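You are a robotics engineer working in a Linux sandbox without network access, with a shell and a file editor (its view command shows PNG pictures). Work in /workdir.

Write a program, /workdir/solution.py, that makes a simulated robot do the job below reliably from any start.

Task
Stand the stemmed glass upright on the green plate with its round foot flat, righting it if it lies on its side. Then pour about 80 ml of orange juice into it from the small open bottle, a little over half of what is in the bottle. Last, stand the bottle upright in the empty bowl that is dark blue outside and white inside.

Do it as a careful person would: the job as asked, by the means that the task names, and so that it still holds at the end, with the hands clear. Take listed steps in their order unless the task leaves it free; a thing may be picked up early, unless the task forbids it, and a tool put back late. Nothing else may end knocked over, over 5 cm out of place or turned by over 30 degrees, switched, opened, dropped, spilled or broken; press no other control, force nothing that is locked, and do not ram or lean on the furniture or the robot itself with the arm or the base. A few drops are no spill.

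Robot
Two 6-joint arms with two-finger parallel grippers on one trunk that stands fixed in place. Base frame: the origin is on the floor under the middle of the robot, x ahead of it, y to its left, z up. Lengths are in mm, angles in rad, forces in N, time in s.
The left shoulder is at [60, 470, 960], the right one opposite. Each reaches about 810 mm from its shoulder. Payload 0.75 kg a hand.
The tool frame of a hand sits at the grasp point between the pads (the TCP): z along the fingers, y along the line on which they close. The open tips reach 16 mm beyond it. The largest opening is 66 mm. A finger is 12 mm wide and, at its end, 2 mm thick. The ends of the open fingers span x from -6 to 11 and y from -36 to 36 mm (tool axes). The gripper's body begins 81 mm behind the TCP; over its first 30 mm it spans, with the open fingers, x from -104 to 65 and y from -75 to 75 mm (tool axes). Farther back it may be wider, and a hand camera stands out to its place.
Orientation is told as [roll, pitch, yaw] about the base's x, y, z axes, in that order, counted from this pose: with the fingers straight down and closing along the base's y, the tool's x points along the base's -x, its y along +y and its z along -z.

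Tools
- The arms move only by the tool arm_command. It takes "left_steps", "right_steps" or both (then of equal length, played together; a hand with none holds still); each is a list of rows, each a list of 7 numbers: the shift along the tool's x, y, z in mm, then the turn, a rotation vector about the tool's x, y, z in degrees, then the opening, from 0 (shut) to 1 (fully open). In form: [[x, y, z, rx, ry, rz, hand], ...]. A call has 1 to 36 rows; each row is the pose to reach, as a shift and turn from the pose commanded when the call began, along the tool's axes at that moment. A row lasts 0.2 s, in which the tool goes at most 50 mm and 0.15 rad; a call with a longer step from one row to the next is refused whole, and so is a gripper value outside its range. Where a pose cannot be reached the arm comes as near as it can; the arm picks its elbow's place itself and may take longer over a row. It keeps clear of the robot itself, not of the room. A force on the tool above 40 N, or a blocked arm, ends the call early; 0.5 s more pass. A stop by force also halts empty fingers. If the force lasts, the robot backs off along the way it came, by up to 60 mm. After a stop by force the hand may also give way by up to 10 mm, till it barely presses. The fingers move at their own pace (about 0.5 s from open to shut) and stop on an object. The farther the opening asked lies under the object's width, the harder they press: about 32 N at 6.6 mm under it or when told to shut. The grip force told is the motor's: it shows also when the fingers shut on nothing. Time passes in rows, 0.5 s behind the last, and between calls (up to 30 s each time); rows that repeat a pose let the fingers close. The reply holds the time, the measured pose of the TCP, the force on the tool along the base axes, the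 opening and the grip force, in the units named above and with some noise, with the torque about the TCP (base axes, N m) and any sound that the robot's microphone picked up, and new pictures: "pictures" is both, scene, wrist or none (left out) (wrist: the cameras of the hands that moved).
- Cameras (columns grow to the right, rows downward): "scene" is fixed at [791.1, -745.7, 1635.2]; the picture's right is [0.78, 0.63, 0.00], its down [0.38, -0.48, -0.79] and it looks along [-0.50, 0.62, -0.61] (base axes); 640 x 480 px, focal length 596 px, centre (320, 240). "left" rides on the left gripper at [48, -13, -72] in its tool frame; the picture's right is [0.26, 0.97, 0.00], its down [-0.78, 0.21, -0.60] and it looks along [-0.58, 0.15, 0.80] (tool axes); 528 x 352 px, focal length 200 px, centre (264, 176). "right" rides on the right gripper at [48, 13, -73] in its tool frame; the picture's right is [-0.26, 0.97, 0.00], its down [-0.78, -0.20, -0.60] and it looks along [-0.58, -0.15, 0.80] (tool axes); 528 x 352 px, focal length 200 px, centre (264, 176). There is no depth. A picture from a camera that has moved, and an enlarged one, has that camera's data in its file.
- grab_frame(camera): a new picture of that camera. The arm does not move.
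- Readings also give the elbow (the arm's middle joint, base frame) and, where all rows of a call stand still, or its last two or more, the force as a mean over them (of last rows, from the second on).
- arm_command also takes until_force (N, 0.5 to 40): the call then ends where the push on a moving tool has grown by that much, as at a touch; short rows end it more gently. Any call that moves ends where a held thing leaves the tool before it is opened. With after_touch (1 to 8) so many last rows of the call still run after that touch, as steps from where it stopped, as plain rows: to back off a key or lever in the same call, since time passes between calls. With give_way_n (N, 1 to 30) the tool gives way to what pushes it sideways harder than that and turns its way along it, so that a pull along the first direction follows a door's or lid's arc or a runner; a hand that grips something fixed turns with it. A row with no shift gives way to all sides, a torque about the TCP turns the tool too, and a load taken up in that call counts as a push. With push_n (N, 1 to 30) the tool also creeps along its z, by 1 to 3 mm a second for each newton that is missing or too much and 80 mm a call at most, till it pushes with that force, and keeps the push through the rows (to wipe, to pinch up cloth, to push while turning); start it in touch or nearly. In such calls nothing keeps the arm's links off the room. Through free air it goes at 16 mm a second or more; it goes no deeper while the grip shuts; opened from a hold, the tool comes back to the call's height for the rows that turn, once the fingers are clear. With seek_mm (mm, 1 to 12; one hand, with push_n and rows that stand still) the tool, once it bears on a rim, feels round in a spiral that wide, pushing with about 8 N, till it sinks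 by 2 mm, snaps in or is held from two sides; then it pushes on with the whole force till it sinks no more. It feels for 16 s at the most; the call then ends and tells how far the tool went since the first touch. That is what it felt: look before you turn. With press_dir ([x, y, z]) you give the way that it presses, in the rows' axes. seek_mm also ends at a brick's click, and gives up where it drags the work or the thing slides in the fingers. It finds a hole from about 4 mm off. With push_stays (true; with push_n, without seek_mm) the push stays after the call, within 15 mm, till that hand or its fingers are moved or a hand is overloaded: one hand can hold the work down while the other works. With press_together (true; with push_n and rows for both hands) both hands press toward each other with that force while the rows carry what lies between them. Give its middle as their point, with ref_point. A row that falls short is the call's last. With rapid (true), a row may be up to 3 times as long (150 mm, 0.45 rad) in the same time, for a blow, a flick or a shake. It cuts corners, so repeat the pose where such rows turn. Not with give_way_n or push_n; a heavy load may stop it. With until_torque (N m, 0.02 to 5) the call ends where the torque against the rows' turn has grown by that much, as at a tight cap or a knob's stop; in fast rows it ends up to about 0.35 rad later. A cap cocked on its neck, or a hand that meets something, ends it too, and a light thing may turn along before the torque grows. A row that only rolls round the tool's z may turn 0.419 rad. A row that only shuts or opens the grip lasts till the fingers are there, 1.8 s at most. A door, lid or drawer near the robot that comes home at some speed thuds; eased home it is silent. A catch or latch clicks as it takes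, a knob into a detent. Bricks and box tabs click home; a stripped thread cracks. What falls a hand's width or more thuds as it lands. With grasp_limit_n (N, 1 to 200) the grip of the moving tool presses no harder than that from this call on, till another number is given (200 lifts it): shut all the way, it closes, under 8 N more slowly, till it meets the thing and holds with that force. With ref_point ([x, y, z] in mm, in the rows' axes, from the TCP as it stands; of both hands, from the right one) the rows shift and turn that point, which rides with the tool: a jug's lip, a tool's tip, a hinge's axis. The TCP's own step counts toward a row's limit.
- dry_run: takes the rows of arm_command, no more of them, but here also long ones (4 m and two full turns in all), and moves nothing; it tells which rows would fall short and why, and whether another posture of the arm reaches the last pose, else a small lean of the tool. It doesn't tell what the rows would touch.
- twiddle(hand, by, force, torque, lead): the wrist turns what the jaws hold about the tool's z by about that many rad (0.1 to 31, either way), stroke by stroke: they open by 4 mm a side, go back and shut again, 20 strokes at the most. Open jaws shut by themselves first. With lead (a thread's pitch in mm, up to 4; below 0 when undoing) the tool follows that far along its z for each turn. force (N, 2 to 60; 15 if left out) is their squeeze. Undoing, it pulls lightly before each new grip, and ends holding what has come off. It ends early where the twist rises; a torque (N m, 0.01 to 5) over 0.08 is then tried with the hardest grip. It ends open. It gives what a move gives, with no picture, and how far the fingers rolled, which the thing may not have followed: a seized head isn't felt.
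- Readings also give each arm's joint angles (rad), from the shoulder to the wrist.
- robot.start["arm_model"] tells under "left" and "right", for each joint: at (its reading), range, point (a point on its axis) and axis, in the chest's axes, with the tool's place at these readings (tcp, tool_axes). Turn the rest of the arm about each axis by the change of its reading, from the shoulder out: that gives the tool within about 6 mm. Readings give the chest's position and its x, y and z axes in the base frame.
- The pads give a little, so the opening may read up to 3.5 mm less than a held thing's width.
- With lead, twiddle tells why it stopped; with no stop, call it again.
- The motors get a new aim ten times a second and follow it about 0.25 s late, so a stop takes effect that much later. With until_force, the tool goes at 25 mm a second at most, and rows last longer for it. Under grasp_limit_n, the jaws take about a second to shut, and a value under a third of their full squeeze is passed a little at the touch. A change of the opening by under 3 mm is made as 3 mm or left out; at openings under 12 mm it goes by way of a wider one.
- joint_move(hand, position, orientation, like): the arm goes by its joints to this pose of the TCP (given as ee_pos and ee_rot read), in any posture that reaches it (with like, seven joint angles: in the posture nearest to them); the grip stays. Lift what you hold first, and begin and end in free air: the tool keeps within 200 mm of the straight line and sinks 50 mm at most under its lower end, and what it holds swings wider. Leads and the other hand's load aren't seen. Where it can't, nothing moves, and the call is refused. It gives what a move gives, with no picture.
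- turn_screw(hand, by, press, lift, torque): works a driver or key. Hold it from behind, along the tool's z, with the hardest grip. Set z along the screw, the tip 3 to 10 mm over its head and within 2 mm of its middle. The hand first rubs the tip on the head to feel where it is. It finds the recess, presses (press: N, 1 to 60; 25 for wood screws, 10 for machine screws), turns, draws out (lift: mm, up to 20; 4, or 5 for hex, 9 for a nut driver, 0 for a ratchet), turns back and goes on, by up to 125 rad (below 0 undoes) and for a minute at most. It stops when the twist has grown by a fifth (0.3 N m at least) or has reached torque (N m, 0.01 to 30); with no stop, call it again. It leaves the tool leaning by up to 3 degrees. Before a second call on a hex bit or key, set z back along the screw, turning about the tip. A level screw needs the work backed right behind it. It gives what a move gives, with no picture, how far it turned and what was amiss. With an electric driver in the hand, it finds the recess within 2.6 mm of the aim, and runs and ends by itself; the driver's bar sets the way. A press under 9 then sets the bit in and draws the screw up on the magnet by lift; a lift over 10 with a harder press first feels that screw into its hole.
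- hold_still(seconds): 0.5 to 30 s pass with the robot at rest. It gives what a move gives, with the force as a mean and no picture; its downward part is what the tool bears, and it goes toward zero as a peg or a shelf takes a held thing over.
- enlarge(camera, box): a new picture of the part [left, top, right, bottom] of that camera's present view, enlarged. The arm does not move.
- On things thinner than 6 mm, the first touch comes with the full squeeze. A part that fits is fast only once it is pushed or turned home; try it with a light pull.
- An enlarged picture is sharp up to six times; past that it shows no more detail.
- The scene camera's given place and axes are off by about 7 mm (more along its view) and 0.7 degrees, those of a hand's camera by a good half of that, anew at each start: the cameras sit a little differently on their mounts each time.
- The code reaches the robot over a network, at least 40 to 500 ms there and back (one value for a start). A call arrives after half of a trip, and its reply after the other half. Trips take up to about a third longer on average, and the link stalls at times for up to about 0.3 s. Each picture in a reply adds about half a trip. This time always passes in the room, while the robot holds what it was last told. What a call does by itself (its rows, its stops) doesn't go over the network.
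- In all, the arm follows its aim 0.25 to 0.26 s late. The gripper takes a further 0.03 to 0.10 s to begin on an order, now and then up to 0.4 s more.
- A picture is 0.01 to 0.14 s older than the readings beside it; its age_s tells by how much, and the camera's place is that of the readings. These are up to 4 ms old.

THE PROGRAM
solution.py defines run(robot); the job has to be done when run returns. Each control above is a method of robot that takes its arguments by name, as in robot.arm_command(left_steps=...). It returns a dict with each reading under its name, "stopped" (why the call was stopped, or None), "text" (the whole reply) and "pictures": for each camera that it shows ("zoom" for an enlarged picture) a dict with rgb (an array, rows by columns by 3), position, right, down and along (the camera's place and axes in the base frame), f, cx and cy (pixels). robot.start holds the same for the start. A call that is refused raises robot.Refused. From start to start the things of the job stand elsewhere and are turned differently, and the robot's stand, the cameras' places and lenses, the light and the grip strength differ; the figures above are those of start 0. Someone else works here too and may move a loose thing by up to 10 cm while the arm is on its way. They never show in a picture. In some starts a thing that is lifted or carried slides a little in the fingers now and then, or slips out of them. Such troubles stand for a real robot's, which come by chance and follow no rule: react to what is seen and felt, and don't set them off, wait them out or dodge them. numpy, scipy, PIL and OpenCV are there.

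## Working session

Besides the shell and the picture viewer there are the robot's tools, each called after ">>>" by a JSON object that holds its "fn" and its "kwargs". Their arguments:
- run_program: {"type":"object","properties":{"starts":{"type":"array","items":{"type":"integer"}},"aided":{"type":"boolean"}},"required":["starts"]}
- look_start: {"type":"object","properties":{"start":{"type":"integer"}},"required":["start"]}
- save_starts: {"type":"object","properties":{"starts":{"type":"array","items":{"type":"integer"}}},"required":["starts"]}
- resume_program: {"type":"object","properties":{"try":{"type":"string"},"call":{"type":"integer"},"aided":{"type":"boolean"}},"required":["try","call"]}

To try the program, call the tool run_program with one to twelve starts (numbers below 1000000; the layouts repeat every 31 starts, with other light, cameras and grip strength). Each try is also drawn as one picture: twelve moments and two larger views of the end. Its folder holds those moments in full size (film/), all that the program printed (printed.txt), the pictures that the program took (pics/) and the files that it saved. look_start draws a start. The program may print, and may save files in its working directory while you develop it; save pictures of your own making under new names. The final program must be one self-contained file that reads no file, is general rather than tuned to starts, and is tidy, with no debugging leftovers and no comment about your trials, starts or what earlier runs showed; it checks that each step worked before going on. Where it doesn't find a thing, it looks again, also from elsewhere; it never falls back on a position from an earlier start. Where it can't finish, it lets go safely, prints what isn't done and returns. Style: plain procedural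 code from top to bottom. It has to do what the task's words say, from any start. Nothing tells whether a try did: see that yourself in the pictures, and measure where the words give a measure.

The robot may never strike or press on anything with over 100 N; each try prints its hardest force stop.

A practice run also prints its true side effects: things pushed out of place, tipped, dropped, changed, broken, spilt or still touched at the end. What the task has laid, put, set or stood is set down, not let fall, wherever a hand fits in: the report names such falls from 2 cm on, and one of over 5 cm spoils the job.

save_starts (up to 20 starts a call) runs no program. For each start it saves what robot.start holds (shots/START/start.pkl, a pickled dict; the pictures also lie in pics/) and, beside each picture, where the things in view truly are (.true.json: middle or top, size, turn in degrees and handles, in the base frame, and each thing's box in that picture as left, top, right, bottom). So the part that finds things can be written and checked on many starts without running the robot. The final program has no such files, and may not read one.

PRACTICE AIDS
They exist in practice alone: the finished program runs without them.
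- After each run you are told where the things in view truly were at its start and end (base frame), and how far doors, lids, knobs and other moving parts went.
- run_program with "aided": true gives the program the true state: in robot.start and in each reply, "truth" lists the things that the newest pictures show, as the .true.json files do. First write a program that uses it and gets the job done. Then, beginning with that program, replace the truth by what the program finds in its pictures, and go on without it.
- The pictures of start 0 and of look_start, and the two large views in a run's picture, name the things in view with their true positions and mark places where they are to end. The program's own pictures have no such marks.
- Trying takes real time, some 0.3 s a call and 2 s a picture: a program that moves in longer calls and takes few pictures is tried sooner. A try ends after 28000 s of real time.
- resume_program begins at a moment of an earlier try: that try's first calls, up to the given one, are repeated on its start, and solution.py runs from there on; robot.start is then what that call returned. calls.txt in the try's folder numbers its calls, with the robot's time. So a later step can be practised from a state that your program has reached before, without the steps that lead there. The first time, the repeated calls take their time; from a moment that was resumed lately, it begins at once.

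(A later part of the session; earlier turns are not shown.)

```bash
cd /workdir && wc -l src/*.py && cat src/a_base.py && cat runs/015_start1/dbg.txt
```

```text
  104 src/a_base.py
  386 src/b_vision.py
  169 src/c_motion.py
  456 src/d_task.py
 1115 total
"""Stand a stemmed glass on a plate, pour 80 ml of juice into it, and stand the bottle in a bowl.

Lengths are in mm. A pose is a pair (position, 3 x 3 matrix of axes) in the base frame. The arms'
readings are some degrees off, so every fine move goes by what a camera sees relative to a hand,
or by what it sees of two things at once.
"""
from types import SimpleNamespace

import cv2
import numpy as np
from scipy.spatial.transform import Rotation

COUNTER = 900.0
WANTED_ML = 80.0
UP = np.array([0.0, 0.0, 1.0])
UNMOVED = (np.zeros(3), np.eye(3))
WORKSPACE = (np.array([450.0, 0.0, COUNTER]), 520.0)       # middle and radius of what the hands reach of the counter
TRIES = 10                                                 # how many troubles are worked round before giving up

# The robot.
HANDS = ("left", "right")
OTHER = {"left": "right", "right": "left"}
SHOULDERS = {"left": np.array([60.0, 470.0, 960.0]), "right": np.array([60.0, -470.0, 960.0])}
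UPPER_ARM = (59.55, 300.0)                                 # the elbow's place: ahead of and above the shoulder
FOREARM = 300.0
HAND_LENGTH = 199.7
RESTING = {"left": ((230, 300, 1170), 60), "right": ((230, -260, 1170), 10)}  # place and dip, clear of the counter
FINGERS_DOWN = np.diag([-1.0, 1.0, -1.0])
FINGER_END = np.array([(-12.0, 35.9, -20), (-0.9, 33.3, 16), (9.0, 33.6, 16), (18.1, 39.4, -15)])  # its corners, tool frame

# The things, each in its own frame: origin in the middle of its base, z along its axis.
GLASS_HEIGHT = 154.0
GLASS_RINGS = ((39.7, 0.8), (49.5, 110.0), (52.5, 153.3))  # radius and height of foot, bowl's base, rim
STEM = ((3.8, 22.0), (3.8, 92.0))                          # radius and height at both ends
GLASS_WALL = ((50.7, 116.0), (52.7, 149.0))
BOTTLE_HEIGHT = 127.5
BOTTLE_HALF_WIDTH = 23.8
BOTTLE_CHAMFER = 4.5
BOTTLE_SHOULDER = 94.0
BOTTLE_NECK = (18.2, 112.0)
BOTTLE_MOUTH = (16.0, 127.5)
JUICE_HALF_WIDTH = 23.2
JUICE_POWER = 3.2                                          # the cavity's section is a superellipse
JUICE_FLOOR = 2.0
ML_PER_MM = 1.94
SPILLING = ((10, 20, 34, 50.5, 67.5, 81, 92), (95, 90, 85, 80, 75, 70, 64))  # juice levels, and the tilts at which they run over

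# The grasps: height on the thing, and how far the fingers dip while it is upright.
GLASS_GRIP, GLASS_DIP = 65.0, 15.0
LEAST_DIP = 11.0                                           # with less, the hand would meet the plate's rim
CARRY_GRIP, CARRY_DIP = 80.0, 52.0                         # the left hand on the bottle
POUR_GRIP, POUR_DIP = 36.0, 2.0                            # the right hand on the bottle
POUR_ASIDE, POUR_ABOVE = 100.0, 40.0                       # that grasp from the middle of the glass's rim, while pouring
HANDOVER = np.array([330.0, 100.0, 1050.0])                # the bottle's base when it changes hands


# ---------------------------------------------------------------- geometry

def unit(v):
    return np.asarray(v, float) / np.linalg.norm(v, axis=-1, keepdims=True)


def turn(vector):
    return Rotation.from_rotvec(vector).as_matrix()


def turn_of(matrix):
    return Rotation.from_matrix(matrix).as_rotvec()


def angle(a, b):
    """Angle between two directions, in degrees."""
    return np.degrees(np.arccos(np.clip(unit(a) @ unit(b), -1, 1)))


def swing(a, b):
    """The smallest turn that takes direction a to direction b."""
    axis = np.cross(unit(a), unit(b))
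    return turn(axis / max(np.linalg.norm(axis), 1e-9) * np.radians(angle(a, b)))


def heading(azimuth):
    return np.array([np.cos(np.radians(azimuth)), np.sin(np.radians(azimuth)), 0.0])


def azimuth_of(v):
    return np.degrees(np.arctan2(v[1], v[0]))


def level_distance(a, b):
    return np.hypot(a[0] - b[0], a[1] - b[1])


def yawed(azimuth):
    return turn(UP * np.radians(azimuth))


def compose(a, b):
    return a[0] + a[1] @ b[0], a[1] @ b[1]


def inverse(a):
    return -a[1].T @ a[0], a[1].T

   v1 seek_dish<stand_glass dish plate [ 462.  -184.   888.7] tilt 1.0 az 83 yaw 0.0 level 0.0 m 0.00 (0.3s) off [ 14.  -2. -11.]
#2 2.4 watch<stand_glass l at [ 347.9    6.5 1136.1] err [ 1.1  3.1 -8.9] [1.4 1.  0.2] F [-10.  16. -10.] w 66.0 0.0 q4,5 0.00 1.24  
   v2 stand_glass dish plate [ 458.4 -187.6  903.2] tilt 4.4 az -173 yaw 90.0 level 0.0 m 0.00 (0.4s) off [10. -6.  3.]
   v3 seek_glass<pick_glass search glass [ 492.1 -421.4  929.7] tilt 77.4 az 92 yaw 0.2 level 0.0 m 0.51 (1.6s) off [ 16.  -1. -11.]
#5 6.4 pick_glass<stand_glass r at [ 487.2 -353.5 1078.6] err [-2.6 -1.4 -5.2] [-0.2  1.3 -0.5] F [-18.  -6.  -8.] w 66.0 0.0 q4,5 -0.04 1.79  
   v4 pick_glass<stand_glass search glass [ 471.7 -416.1  936.5] tilt 75.7 az 90 yaw 89.0 level 0.0 m 0.44 (0.8s) off [-2.  4. -2.]
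#7 8.9 take<pick_glass r at [ 473.5 -351.9 1005.4] err [  1.9   0.3 -17.1] [-0.8  2.4  0.4] F [17.  5.  3.] w 66.0 0.2 q4,5 -0.02 1.53  
#8 10.1 settle<take r at [ 471.7 -352.  1021.4] err [  2.1   0.5 -18.2] [-0.7  2.5  0.3] F [12.  3. -0.] w 66.0 0.0 q4,5 -0.01 1.52  
   v5 take<pick_glass search glass [ 473.  -417.7  937. ] tilt 75.5 az 90 yaw 88.7 level 0.0 m 0.36 (0.4s) off [-1.  2. -1.]
#10 12.3 take<pick_glass r at [ 473.4 -354.3  977.2] err [ 0.2  0.3 -1.1] [-0.1  0.1  0.1] F [1. 1. 6.] w 66.0 0.0 q4,5 -0.01 1.38  
   v6 take<pick_glass search glass [ 474.2 -419.   937.6] tilt 75.1 az 90 yaw 86.5 level 0.0 m 0.32 (0.4s) off [0. 0. 0.]
#12 14.5 settle<take r at [ 473.6 -356.4  954.3] err [-0.6  0.  -1.1] [-0.5  0.1  0.3] F [2. 2. 6.] w 66.0 0.0 q4,5 -0.01 1.31  
#13 16.3 set_grip<take r at [ 473.7 -356.3  953. ] err [-0.5  0.1 -2.4] [-0.2  0.4 -0. ] F [-1. -0.  6.] w 6.0 32.0 q4,5 -0.00 1.31  
#14 19.1 lift<pick_glass r at [ 476.3 -356.4 1082.3] err [  2.1   0.  -13.1] [-0.5  1.6 -0. ] F [-12.  -2. -11.] w 6.0 32.2 q4,5 -0.00 1.77  
#15 22.9 stand_glass r at [ 460.7 -186.9 1065.4] err [  2.3   0.7 -20.6] [-1.5  2.5  0. ] F [ 4.  2. -3.] w 5.8 32.0 q4,5 0.01 1.34  
#16 25.5 stand_glass r at [ 460.5 -186.7 1033.9] err [  2.1   0.9 -22.1] [-1.6  2.5 -0.2] F [14.  9. -4.] w 5.8 32.3 q4,5 0.01 -0.27  
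   v7 stand_glass search glass [ 448.3 -198.7  979.6] tilt 16.5 az 14 yaw 35.5 level 0.0 m 0.01 (0.6s) off [ 14. -14.   5.]
!! While standing the glass on the plate: the glass is not where it was.
#19 29.4 withdraw<recover l at [ 347.2    3.2 1145.2] err [ 0.4 -0.2 -7.8] [0.8 0.4 0.1] F [-10.  17. -13.] w 66.0 0.0 q4,5 -0.00 1.26  
#20 32.6 withdraw<recover l at [ 311.5   57.8 1259.5] err [ 0.7 -4.2 -9.8] [ 1.1  0.5 -0.1] F [ -9.  14. -19.] w 66.0 0.2 q4,5 -0.01 1.70  
#21 34.8 rest<withdraw l at [ 231.6  298.2 1165.7] err [ 1.6 -1.8 -4.3] [0.9 0.7 0.1] F [ 3. -7. 10.] w 66.0 0.0 q4,5 -0.01 1.43  
#22 37.0 recover r at [ 461.9 -185.4 1123.2] err [  3.5   2.2 -26.8] [-1.8  2.9 -0.1] F [  2.   2. -11.] w 5.8 32.0 q4,5 0.01 0.05  
#23 38.7 rest<recover r at [ 232.9 -257.7 1164.9] err [ 2.9  2.3 -5.1] [-0.9  1.  -0.1] F [7. 6. 4.] w 5.8 31.8 q4,5 0.02 0.30  
   v8 seek_dish<stand_glass dish plate [ 461.9 -183.7  887.9] tilt 0.5 az 85 yaw 90.0 level 0.0 m 0.00 (0.4s) off [ 14.  -2. -12.]
#25 41.1 watch<stand_glass l at [ 347.5    6.8 1136. ] err [ 0.8  3.1 -9. ] [1.4 0.9 0.3] F [-10.  16.  -9.] w 66.0 0.2 q4,5 0.00 1.24  
   v9 stand_glass dish plate [ 458.3 -187.5  903.2] tilt 4.5 az -173 yaw 90.0 level 0.0 m 0.00 (0.4s) off [10. -6.  3.]
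#27 43.5 stand_glass r at [ 453.7 -188.5 1045.2] err [ -4.6  -1.  -10.8] [-1.1  1.5  0.5] F [-10.  -7.   0.] w 5.8 32.1 q4,5 -0.02 -0.27  
   v10 stand_glass search glass [ 439.9 -200.9  991.2] tilt 15.1 az 10 yaw 36.2 level 0.0 m 0.02 (0.6s) off [ 12. -17.   7.]
!! While standing the glass on the plate: the glass is not where it was.
#30 47.4 withdraw<recover l at [ 347.4    4.4 1145.8] err [ 0.7  0.7 -7.2] [0.8 0.4 0.2] F [-11.  18. -14.] w 66.0 0.1 q4,5 -0.00 1.26  
#31 50.6 withdraw<recover l at [ 311.7   59.  1261.4] err [ 1.1 -3.3 -7.9] [ 1.1  0.5 -0. ] F [ -9.  13. -19.] w 66.0 0.1 q4,5 -0.00 1.71  
#32 52.9 rest<withdraw l at [ 231.1  297.9 1166.2] err [ 1.1 -2.1 -3.8] [ 0.9  0.7 -0.2] F [ 4. -8. 10.] w 66.0 0.0 q4,5 -0.00 1.43  
#33 55.1 recover r at [ 461.4 -185.1 1122.6] err [  3.1   2.4 -27.4] [-2.   2.7  0. ] F [  1.   2. -12.] w 5.8 31.8 q4,5 0.02 0.05  
#34 56.8 rest<recover r at [ 233.4 -258.  1164.9] err [ 3.4  2.  -5.1] [-0.8  0.6 -0.2] F [7. 7. 4.] w 5.8 32.1 q4,5 0.03 0.30  
   v11 seek_dish<stand_glass dish plate [ 461.9 -183.7  887.8] tilt 0.5 az 85 yaw 90.0 level 0.0 m 0.00 (0.3s) off [ 14.  -2. -12.]
#36 59.2 watch<stand_glass l at [ 347.6    6.8 1136. ] err [ 1.   3.1 -9. ] [1.2 0.7 0.1] F [-8. 16. -8.] w 66.0 0.0 q4,5 0.00 1.23  
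   v12 stand_glass dish plate [ 458.4 -187.8  903.7] tilt 4.5 az -174 yaw 0.0 level 0.0 m 0.00 (0.4s) off [10. -6.  4.]
#38 61.5 stand_glass r at [ 454.  -188.7 1045.8] err [ -4.4  -0.9 -10.2] [-0.8  1.2  0.5] F [-10.  -8.  -0.] w 5.8 32.0 q4,5 -0.03 -0.28  
   v13 stand_glass search glass [ 440.4 -200.6  991.7] tilt 14.8 az 7 yaw 36.0 level 0.0 m 0.03 (0.5s) off [ 11. -17.   6.]
!! While standing the glass on the plate: the glass is not where it was.
#41 65.3 withdraw<recover l at [ 348.3    4.2 1145.2] err [ 1.7  0.5 -7.8] [0.6 0.5 0.1] F [ -9.  17. -12.] w 66.0 0.0 q4,5 0.00 1.25  
#42 68.5 withdraw<recover l at [ 312.1   58.2 1259. ] err [  1.5  -4.2 -10.3] [ 1.1  0.7 -0.1] F [ -8.  12. -18.] w 66.0 0.1 q4,5 0.00 1.69  
#43 70.8 rest<withdraw l at [ 231.3  297.8 1165.9] err [ 1.3 -2.2 -4.1] [ 0.9  0.7 -0. ] F [ 3. -6. 10.] w 66.0 0.0 q4,5 -0.00 1.43  
#44 73.0 recover r at [ 462.4 -185.1 1122.3] err [  4.    2.7 -27.7] [-1.8  2.7  0.1] F [  2.   2. -12.] w 5.8 32.1 q4,5 0.03 0.05  
#45 74.7 rest<recover r at [ 232.3 -257.3 1165.2] err [ 2.3  2.7 -4.8] [-0.8  0.5 -0.2] F [6. 8. 4.] w 5.5 32.1 q4,5 -0.03 0.30  
#46 75.5 rest<put_back l at [ 231.1  298.2 1165.3] err [ 1.1 -1.8 -4.7] [ 0.8  0.8 -0.1] F [ 2. -6.  6.] w 66.0 0.0 q4,5 -0.00 1.43  
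#47 78.4 put_back r at [ 472.8 -354.5 1096.6] err [-0.9  1.8 -6.4] [-0.2  1.  -0.1] F [-20.  -5. -12.] w 5.5 31.5 q4,5 -0.00 1.81  
#48 81.2 put_back r at [ 471.8 -356.   974.6] err [-1.9  0.3 -8.4] [-0.3  1.4 -0. ] F [9. 3. 3.] w 5.5 32.4 q4,5 -0.00 1.41  
#49 82.2 touch_down<put_back r at [ 472.2 -355.8  972.8] err [-1.5  0.5 -7.2] [-0.3  1.3 -0. ] F [7. 1. 3.] w 5.5 32.1 q4,5 -0.00 1.40  
#50 83.2 touch_down<put_back r at [ 472.2 -355.9  970.6] err [-1.5  0.4 -6.4] [-0.3  1.1 -0.1] F [7. 2. 4.] w 5.5 32.5 q4,5 -0.00 1.39  
#51 84.2 touch_down<put_back r at [ 472.8 -355.7  969.3] err [-0.9  0.6 -4.7] [-0.3  0.9 -0.1] F [5. 2. 4.] w 5.5 31.8 q4,5 -0.00 1.38  
#52 85.2 touch_down<put_back r at [ 472.  -356.1  966. ] err [-1.7  0.2 -5. ] [-0.3  1.  -0.1] F [4. 1. 4.] w 5.5 31.4 q4,5 -0.00 1.37  
#53 86.2 touch_down<put_back r at [ 472.3 -356.   963.7] err [-1.4  0.3 -4.3] [-0.3  0.8 -0.1] F [4. 1. 5.] w 5.5 32.3 q4,5 -0.00 1.36  
#54 87.2 touch_down<put_back r at [ 472.6 -355.8  962.8] err [-1.1  0.5 -2.2] [-0.2  0.7 -0.1] F [3. 1. 5.] w 5.5 32.4 q4,5 -0.00 1.35  
#55 88.2 touch_down<put_back r at [ 472.6 -356.   960.4] err [-1.1  0.3 -1.6] [-0.2  0.6 -0.1] F [ 2. -0.  5.] w 5.5 32.0 q4,5 -0.00 1.35  
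#56 89.2 touch_down<put_back r at [ 473.  -355.7  956.6] err [-0.7  0.6 -2.4] [-0.2  0.5 -0.1] F [2. 1. 4.] w 5.5 31.6 q4,5 -0.00 1.33  
#57 90.2 touch_down<put_back r at [ 473.1 -356.7  954.5] err [-0.6 -0.4 -1.5] [-0.2  0.4 -0.1] F [4. 1. 7.] w 5.5 32.2 q4,5 -0.01 1.32  
#58 91.2 touch_down<put_back r at [ 473.1 -357.1  952.4] err [-0.6 -0.8 -0.6] [-0.3  0.3 -0.1] F [ 2. -0.  8.] w 5.5 31.7 q4,5 -0.01 1.32  
#59 92.2 touch_down<put_back r at [ 474.3 -357.2  952.2] err [ 0.6 -0.9  2.2] [-0.2  0.  -0.1] F [ 9.  2. 14.] w 5.5 32.1 q4,5 -0.01 1.31  
#60 93.2 touch_down<put_back r at [ 475.9 -357.   951.4] err [ 2.2 -0.7  4.4] [-0.2 -0.5 -0.2] F [ 8.  2. 16.] w 5.5 32.0 q4,5 -0.01 1.30  
#61 94.8 withdraw<put_back r at [ 471.3 -357.3  947.7] err [-2.4 -1.  -7.3] [-0.2  1.   0.1] F [-12.  -3.  -3.] w 66.0 0.2 q4,5 -0.00 1.31  
#62 98.2 withdraw<put_back r at [ 476.4 -356.  1082.1] err [  2.1  -0.2 -10.9] [-0.3  1.5 -0.1] F [-8. -4. -9.] w 66.0 0.0 q4,5 -0.00 1.77  
#63 100.7 rest<withdraw r at [ 231.8 -258.6 1165.2] err [ 1.8  1.4 -4.8] [-1.   0.7 -0.4] F [4. 4. 8.] w 66.0 0.0 q4,5 -0.04 0.31  
!! Not done: standing the glass on the plate, pouring the juice, standing the bottle in the bowl. About 0 ml are poured.
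```

```bash
cd /workdir && cat src/b_vision.py
```

```text
# ---------------------------------------------------------------- pictures

def axes_of(picture):
    return np.column_stack([picture["right"], picture["down"], picture["along"]])


def camera_of(picture):
    return np.array(picture["position"], float), axes_of(picture)


def seen_from(picture, camera):
    """The same picture with another pose of its camera."""
    return dict(picture, position=camera[0], right=camera[1][:, 0], down=camera[1][:, 1], along=camera[1][:, 2])


def project(picture, points):
    local = (points - picture["position"]) @ axes_of(picture)
    return local[..., :2] / np.maximum(local[..., 2:], 1.0) * picture["f"] + [picture["cx"] - 0.5, picture["cy"] - 0.5]


def pixels_per_mm(picture, point):
    return picture["f"] / max((point - picture["position"]) @ picture["along"], 1.0)


def in_picture(picture, pixels, margin=2):
    rows, columns = picture["rgb"].shape[:2]
    return (pixels >= margin).all(-1) & (pixels < [columns - margin, rows - margin]).all(-1)


def sample(image, pixels):
    grid = pixels.reshape(len(pixels), -1, 2).astype(np.float32)
    values = cv2.remap(image, grid, None, cv2.INTER_LINEAR, borderMode=cv2.BORDER_REPLICATE)
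    return values.reshape(pixels.shape[:-1] + (-1,))


def log_colours(picture, blur=0.8):
    return np.log(cv2.GaussianBlur(picture["rgb"].astype(np.float32), (0, 0), blur) + 10)


def ramp(values, low, high):
    return np.clip((values - low) / (high - low), 0, 1)


def orangeness(picture):
    """How much each pixel looks like juice. Below the horizon it has to outdo the wooden counter."""
    red, green, blue = cv2.split(log_colours(picture))
    rows, columns = np.indices(red.shape)
    rays = unit(np.dstack([columns - picture["cx"], rows - picture["cy"], np.full(red.shape, picture["f"])]))
    below = ramp(rays @ axes_of(picture)[2], -0.1, -0.3).astype(np.float32)
    hue = ramp(red - green, 0.1 + 0.1 * below, 0.25 + 0.15 * below) * ramp(red - green, 1.25, 1.05)
    return ramp(red - blue, 0.4, 0.65 + 0.95 * below) * hue * ramp(red, 4.15, 4.45)


def greenness(picture):
    red, green, blue = cv2.split(log_colours(picture))
    return ramp(green - red, -0.12, -0.04) * ramp(2 * green - red - blue, 0.04, 0.14) * ramp(green, 3.7, 4.1)


def whiteness(picture):
    red, green, blue = cv2.split(log_colours(picture))
    return ramp(np.abs(red - blue), 0.6, 0.4) * ramp(2 * green - red - blue, 0.3, 0.2) * ramp(blue, 4.3, 4.8)


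# ---------------------------------------------------------------- outlines
# An outline takes the camera's place and the vertical (both in the thing's frame) and the juice
# level. It gives points, their tangents, and how far each point rises with the level.

def ring(radius, height, count):
    a = np.linspace(0, 2 * np.pi, count, endpoint=False)
    out = np.column_stack([np.cos(a), np.sin(a), np.zeros(count)])
    return out * radius + UP * height, np.cross(UP, out), np.zeros(count)


def flanks(eye, low, high, count):
    """The two lines along which a round wall is seen from the side; low and high: radius, height."""
    aside = np.degrees(np.arccos(min(low[0] / max(np.hypot(*eye[:2]), 1e-6), 1.0)))
    points = [heading(azimuth_of(eye) + sign * aside) * radius + UP * z
              for sign in (-1, 1) for radius, z in np.linspace(low, high, count)]
    return np.array(points), np.tile(UP, (2 * count, 1)), np.zeros(2 * count)


def joined(*parts):
    return tuple(np.concatenate(field) for field in zip(*parts))


def glass_parts(eye):
    foot, base, rim = GLASS_RINGS
    return ring(*foot, 48), flanks(eye, *STEM, 14), ring(*base, 60), joined(ring(*rim, 60), flanks(eye, *GLASS_WALL, 6))


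def glass_outline(eye, up, level):
    return joined(*glass_parts(eye))


def juice_section(count):
    a = np.linspace(0, 2 * np.pi, count, endpoint=False)
    ray = np.column_stack([np.cos(a), np.sin(a), np.zeros(count)])
    points = JUICE_HALF_WIDTH * ray / (np.abs(ray) ** JUICE_POWER).sum(1, keepdims=True) ** (1 / JUICE_POWER)
    return points, unit(np.sign(ray) * np.abs(ray) ** (JUICE_POWER - 1))


def bottle_section():
    a, b = BOTTLE_HALF_WIDTH, BOTTLE_HALF_WIDTH - BOTTLE_CHAMFER
    side = np.array([(a, y, 0) for y in np.linspace(-b, b, 12)] + [((a + b) / 2, (a + b) / 2, 0)])
    out = np.array([(1, 0, 0)] * 12 + [unit((1, 1, 0))])
    quarters = [yawed(k * 90).T for k in range(4)]
    return np.vstack([side @ q for q in quarters]), np.vstack([out @ q for q in quarters])


def column(eye, section, normals, low, tops, rises):
    """What shows of an upright column: the near edge of its base, its two flanks, its top edge."""
    tangents = np.cross(UP, normals)
    floor, top = section + UP * low, section + np.outer(tops, UP)
    facing = ((eye - section) * normals).sum(1) > 0
    on_top = facing | (eye[2] > tops.mean() + 15)
    parts = [(floor[facing], tangents[facing], np.zeros(facing.sum())),
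             (top[on_top], unit(np.roll(top, -1, 0) - np.roll(top, 1, 0))[on_top], np.full(on_top.sum(), rises))]
    aside = np.cross(section - eye, eye)[:, 2] / np.linalg.norm((section - eye)[:, :2], axis=1)
    share = np.linspace(0.1, 0.9, 16)
    for i in (aside.argmin(), aside.argmax()):
        parts.append((floor[i] + np.outer(share, top[i] - floor[i]), np.tile(UP, (16, 1)), np.zeros(16)))
    return joined(*parts)


def juice_outline(eye, up, level):
    juice, normals = juice_section(88)
    return column(eye, juice, normals, JUICE_FLOOR, level - juice @ up / up[2], 1.0)


def bottle_outline(eye, up, level):
    """The bottle, about upright, with its juice."""
    wall, normals = bottle_section()
    return joined(column(eye, wall, normals, 1.0, np.full(len(wall), BOTTLE_SHOULDER), 0.0),
                  juice_outline(eye, up, level), ring(*BOTTLE_NECK, 30), ring(*BOTTLE_MOUTH, 30))


def fingers_outline(eye, up, level):
    """The ends of the open fingers as their hand's camera sees them, in the tool's frame."""
    parts = []
    for corners in (FINGER_END, FINGER_END * [1, -1, 1]):
        for a, b, count in zip(corners, corners[1:], (16, 8, 16)):
            parts.append((np.linspace(a, b, count + 2)[1:-1], np.tile(unit(b - a), (count, 1)), np.zeros(count)))
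    return joined(*parts)


def traced(picture, outline, pose, level):
    """An outline as a picture would show it: points (base frame), pixels, normals, rise."""
    position, axes = pose
    points, tangents, rise = outline((picture["position"] - position) @ axes, axes[2], level)
    points = position + points @ axes.T
    pixels = project(picture, points)
    along = project(picture, points + 0.1 * tangents @ axes.T) - pixels
    normals = unit(along[:, ::-1] * [-1, 1] + 1e-9)
    seen = in_picture(picture, pixels)
    return points[seen], pixels[seen], normals[seen], rise[seen], len(seen)


def edge_profiles(image, pixels, normals, reach):
    """The image's values and the strength of edges along an outline, at whole pixels to both sides of it."""
    across = np.arange(-reach - 3, reach + 4)[None, :, None, None] * normals[:, None, None]
    along = np.arange(-3, 4, 1.5)[None, None, :, None] * (normals[:, ::-1] * [-1, 1])[:, None, None]
    values = sample(image, pixels[:, None, None] + across + along).mean(2)
    energy = (np.diff(values, axis=1) ** 2).mean(2)
    weights = (0.07, 0.17, 0.26, 0.26, 0.17, 0.07)
    return values[:, 3:-3], np.sqrt(sum(w * energy[:, k:k + 2 * reach + 1] for k, w in enumerate(weights)))


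def fit_outline(picture, image, outline, pose, spread, reach, level=0.0, faint=0.02):
    """Moves a thing till its outline lies on the image's edges.

    spread holds how far it may stray from the given pose: mm along x, y, z, degrees about them,
    mm of level. Gives pose, level and the share of the outline that has an edge under it.
    """
    position, axes = pose
    weight = np.diag(1 / (np.array(spread, float) * [1, 1, 1, *np.radians([1, 1, 1]), 1]) ** 2)
    pivot = outline(UP * 1e3 + 500, UP, level)[0].mean(0) * UP
    strayed = np.zeros(7)
    scale = pixels_per_mm(picture, position + axes @ pivot)
    for width in np.geomspace(max(reach * scale, 2.5), 1.5, 14):
        points, pixels, normals, rise, _ = traced(picture, outline, (position, axes), level)
        if len(points) < 12:
            return (position, axes), level, 0.0
        span = int(2 * width) + 1
        offsets = np.arange(-span, span + 1)
        strength = edge_profiles(image, pixels, normals, span)[1]
        peaks = (strength[:, 1:-1] >= strength[:, :-2]) & (strength[:, 1:-1] > strength[:, 2:])
        merit = np.pad(peaks, ((0, 0), (1, 1))) * strength ** 2 / (strength ** 2 + faint ** 2)
        best = np.clip((merit * np.exp(-0.5 * (offsets / width) ** 2)).argmax(1), 1, 2 * span - 1)
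        index = np.arange(len(points))
        before, peak, after = (strength[index, best + k] for k in (-1, 0, 1))
        miss = offsets[best] + np.clip(0.5 * (before - after) / np.minimum(before - 2 * peak + after, -1e-9), -1, 1)
        centre = position + axes @ pivot
        slope = np.column_stack([((project(picture, points + 0.01 * e) - pixels) * normals).sum(1) * 100 for e in np.eye(3)])
        jacobian = np.column_stack([slope, np.cross(points - centre, slope), slope @ axes[:, 2] * rise])
        step = np.zeros(7)
        for softness in (1.0, 0.5, 0.35):
            trust = merit[index, best] / (1 + ((miss - jacobian @ step) / (softness * width + 0.3)) ** 2)
            trust /= (0.5 * width + 0.5) ** 2
            step = np.linalg.solve(jacobian.T * trust @ jacobian + weight, jacobian.T * trust @ miss - weight @ strayed)
        strayed += step
        axes = turn(step[3:6]) @ axes
        position = centre + step[:3] - axes @ pivot
        level += step[6]
    count = traced(picture, outline, (position, axes), level)[4]
    return (position, axes), level, (merit[index, best] * np.exp(-0.5 * (miss / 1.2) ** 2)).sum() / count


# ---------------------------------------------------------------- finding things

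def true_mount(picture, tool):
    """A hand camera's pose on its tool, put right by where it shows the ends of the open fingers."""
    mount = compose(inverse(tool), camera_of(picture))
    red = log_colours(picture)[..., 0]
    darkness = ramp(red - np.percentile(red, 20), 0.7, 0.4).astype(np.float32)
    spread = (4, 4, 4, 0.1, 0.1, 0.1, 1)
    fingers, _, match = fit_outline(seen_from(picture, mount), darkness, fingers_outline, UNMOVED, spread, 8, faint=0.08)
    return compose(inverse(fingers), mount) if match > 0.55 else mount


def edge_directions(picture, blur):
    """Per pixel, the direction across the edges near it, as a vector at the doubled angle.

    What a pixel shares with its wider surroundings, such as the grain of wood, is taken out.
    """
    image = log_colours(picture)
    image -= cv2.GaussianBlur(image, (0, 0), 3)
    gx, gy = (cv2.Sobel(image, cv2.CV_32F, a, 1 - a, scale=1 / 8) for a in (1, 0))
    xx, yy, xy = (cv2.GaussianBlur(v.mean(2), (0, 0), 1.2) for v in (gx * gx, gy * gy, gx * gy))
    field = np.dstack([xx - yy, 2 * xy]) / (xx + yy + 3 * np.median(xx + yy))[..., None]
    return cv2.GaussianBlur(field, (0, 0), blur) - cv2.GaussianBlur(field, (0, 0), 4 * blur)


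def offsets_within(radius, step, lifts=(0,)):
    steps = np.arange(-(radius // step), radius // step + 1) * step
    return np.array([(x, y, z) for x in steps for y in steps for z in lifts if np.hypot(x, y) <= radius])


def sample_shifted(picture, image, points, offsets):
    """An image's values at points (base frame), for each of many offsets of them."""
    camera = axes_of(picture)
    local = ((points - picture["position"]) @ camera).astype(np.float32) + (offsets @ camera).astype(np.float32)[:, None]
    pixels = local[..., :2] / np.maximum(local[..., 2:], 1) * np.float32(picture["f"])
    pixels += np.float32([picture["cx"] - 0.5, picture["cy"] - 0.5])
    return np.concatenate([cv2.remap(image, pixels[i:i + 30000], None, cv2.INTER_LINEAR) for i in range(0, len(pixels), 30000)])


def likeliest(guesses, offsets, grain, score, count):
    """Of all guesses (pose, level) at all offsets, those that score best and differ from each other."""
    found = []
    for pose, level in guesses:
        scores = score(pose, level)
        for _ in range(max(2, count // len(guesses))):
            best = scores.argmax()
            found.append((scores[best], (pose[0] + offsets[best], pose[1]), level))
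            scores[np.linalg.norm(offsets - offsets[best], axis=1) < 3 * grain] = -np.inf
    return [f[1:] for f in sorted(found, key=lambda f: -f[0])[:count]]


def edge_agreement(picture, field, outline, pose, level, offsets):
    """How well the picture's edges run along an outline, at each offset."""
    points, tangents, _ = outline((picture["position"] - pose[0]) @ pose[1], pose[1][2], level)
    points, tangents = pose[0] + points[::2] @ pose[1].T, tangents[::2] @ pose[1].T
    along = project(picture, points + 0.1 * tangents) - project(picture, points)
    doubled = 2 * np.arctan2(along[:, 0], -along[:, 1])
    values = sample_shifted(picture, field, points, offsets)
    return (values[..., 0] @ np.cos(doubled) + values[..., 1] @ np.sin(doubled)) / len(points)


def glass_match(picture, image, pose):
    """How clearly the glass shows at a pose, by its three weakest parts.

    Its edges stand out from what lies beside them, and it looks much the same on both their sides.
    """
    matches = []
    for part in glass_parts((picture["position"] - pose[0]) @ pose[1]):
        _, pixels, normals, _, count = traced(picture, lambda *_: part, pose, 0)
        if len(pixels) == 0:
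            matches.append(0.0)
            continue
        values, strength = edge_profiles(image, pixels, normals, 14)
        beside = (strength[:, :10] + strength[:, -10:]).mean(1) / 2 + 0.005
        step = np.sqrt(((values[:, 7:11] - values[:, -11:-7]).mean(1) ** 2).mean(1))
        standing_out = np.clip(np.log(strength[:, 13:16].max(1) / beside + 1e-6) / 0.8, -0.25, 1)
        matches.append((standing_out * ramp(step, 0.4, 0.2)).sum() / count)
    return np.mean(sorted(matches)[:3])


def search_glass(picture, guesses, offsets, grain, spread):
    """Pose, level and match of the glass's best fit, among guesses laid at all offsets."""
    field = edge_directions(picture, max(grain / 2 * pixels_per_mm(picture, guesses[0][0][0]), 0.8))
    starts = likeliest(guesses, offsets, grain, lambda p, l: edge_agreement(picture, field, glass_outline, p, l, offsets), 16)
    image = log_colours(picture)
    poses = [fit_outline(picture, image, glass_outline, pose, spread, grain)[0] for pose, _ in starts]
    return max(((pose, 0.0, glass_match(picture, image, pose)) for pose in poses), key=lambda fit: fit[2])


def juice_contrast(picture, colour, pose, level, offsets, margin):
    """How much more orange it is within the juice's silhouette than around it, at each offset."""
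    section = juice_section(40)[0]
    body = pose[0] + np.vstack([section + UP * JUICE_FLOOR, section + UP * level]) @ pose[1].T
    hull = body[cv2.convexHull(project(picture, body).astype(np.float32), returnPoints=False)[:, 0]]
    hull = np.vstack([hull, hull[:1]])
    way = np.concatenate([[0], np.cumsum(np.linalg.norm(np.diff(project(picture, hull), axis=0), axis=1))])
    edge = np.column_stack([np.interp(np.linspace(0, way[-1], 48, endpoint=False), way, c) for c in hull.T])
    outward = unit(np.cross(np.roll(edge, -1, 0) - np.roll(edge, 1, 0), edge - picture["position"]))
    outward *= np.sign(((edge - edge.mean(0)) * outward).sum())
    inside = np.vstack([edge - margin * outward, (edge[::4] + edge.mean(0)) / 2])
    means = [sample_shifted(picture, colour, points, offsets).mean(1) for points in (inside, edge + margin * outward)]
    return means[0] - means[1]


def search_bottle(picture, guesses, offsets, grain, spread):
    """Pose, level and match of the bottle's best fit, among guesses laid at all offsets.

    From below, the juice alone shows well, against the walls. From above, all edges count.
    """
    (base, _), level = guesses[0]
    blur = max(grain / 2 * pixels_per_mm(picture, base), 0.8)
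    colour, field = orangeness(picture), edge_directions(picture, blur)
    blurred = cv2.GaussianBlur(colour, (0, 0), blur)
    from_below = picture["position"][2] < base[2] + level
    outline, image, faint = (juice_outline, colour, 0.1) if from_below else (bottle_outline, log_colours(picture), 0.03)

    def score(pose, level):
        edges = 0 if from_below else edge_agreement(picture, field, outline, pose, level, offsets)
        return juice_contrast(picture, blurred, pose, level, offsets, grain) + 1.5 * edges

    fits = []
    for pose, level in likeliest(guesses, offsets, grain, score, 10):
        pose, level, match = fit_outline(picture, image, outline, pose, spread, grain, level, faint)
        fits.append((pose, level, match + juice_contrast(picture, colour, pose, level, np.zeros((1, 3)), 3)[0] / 2))
    return max(fits, key=lambda fit: fit[2])


def juice_level(picture, bottle):
    """The level of the juice in a bottle that is seen from close by and from below, against the room."""
    section, normals = juice_section(88)
    eye = (picture["position"] - bottle[0]) @ bottle[1]
    near = section[normals @ unit(eye * [1, 1, 0]) > 0.85]
    levels = np.arange(8, BOTTLE_SHOULDER, 0.1)
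    up = bottle[1][2]
    points = near + (levels[:, None] - near @ up / up[2])[..., None] * UP
    colours = sample(log_colours(picture), project(picture, bottle[0] + points @ bottle[1].T))
    tint = np.median(colours[..., 0] - colours[..., 2], axis=1)
    return levels[np.cumsum(ramp(tint, 0.5, 0.9) - 0.5).argmax()]


def dish_contrast(picture, colour, radius, centres):
    """How much more of a colour there is in a level disc than around it, for each of many centres."""
    inside = np.vstack([ring(radius * share, 0, count)[0] for share, count in ((0.25, 6), (0.55, 12), (0.85, 18))])
    means = [sample_shifted(picture, colour, centres[0] + points, centres - centres[0]).mean(1)
             for points in (inside, ring(radius * 1.25, 0, 24)[0])]
    return means[0] - means[1]


def find_dish(picture, dish, around, within, slack):
    """Pose of the plate or the bowl within some mm of a place, or None. slack: the camera's error in degrees."""
    def outline(*_):
        return ring(*dish.rim, 120)

    (radius, height), colour, image = dish.rim, dish.colour(picture), log_colours(picture)
    standing = (np.array([around[0], around[1], COUNTER]), np.eye(3))
    wide, near = offsets_within(within, radius / 8), offsets_within(36, 4, range(-24, 25, 8))
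    spots = likeliest([(standing, 0)], wide, radius / 3, lambda p, _: dish_contrast(picture, colour, radius, p[0] + UP * height + wide), 4)
    best, most = None, 0.0
    for spot, _ in spots:
        if dish_contrast(picture, colour, radius, spot[0][None] + UP * height)[0] < 0.2:
            continue
        field = edge_directions(picture, max(2 * pixels_per_mm(picture, spot[0]), 0.8))
        starts = likeliest([(spot, 0)], near, 4, lambda p, l: edge_agreement(picture, field, outline, p, l, near), 4)
        for start, reach in [(spot, 18)] + [(start, 6) for start, _ in starts]:
            pose, _, match = fit_outline(picture, image, outline, start, (25, 25, 20, slack, slack, 1, 1), reach, faint=0.05)
            contrast = dish_contrast(picture, colour, radius, pose[0][None] + pose[1][:, 2] * height)[0]
            if contrast > 0.2 and match > 0.45 and contrast * match ** 3 > most:
                best, most = pose, contrast * match ** 3
    return best


# The dishes: their colour inside, radius and height of the rim, height of the floor.
PLATE = SimpleNamespace(name="plate", colour=greenness, rim=(100.0, 19.0), floor=6.0)
BOWL = SimpleNamespace(name="bowl", colour=whiteness, rim=(75.0, 67.0), floor=8.0)

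# What is carried: its width in the fingers, its search and the least match of a fit that is believed.
GLASS = SimpleNamespace(name="glass", height=GLASS_HEIGHT, width=2 * STEM[0][0], search=search_glass, match=0.14)
BOTTLE = SimpleNamespace(name="bottle", height=BOTTLE_HEIGHT, width=2 * BOTTLE_HALF_WIDTH, search=search_bottle, match=0.42)
```

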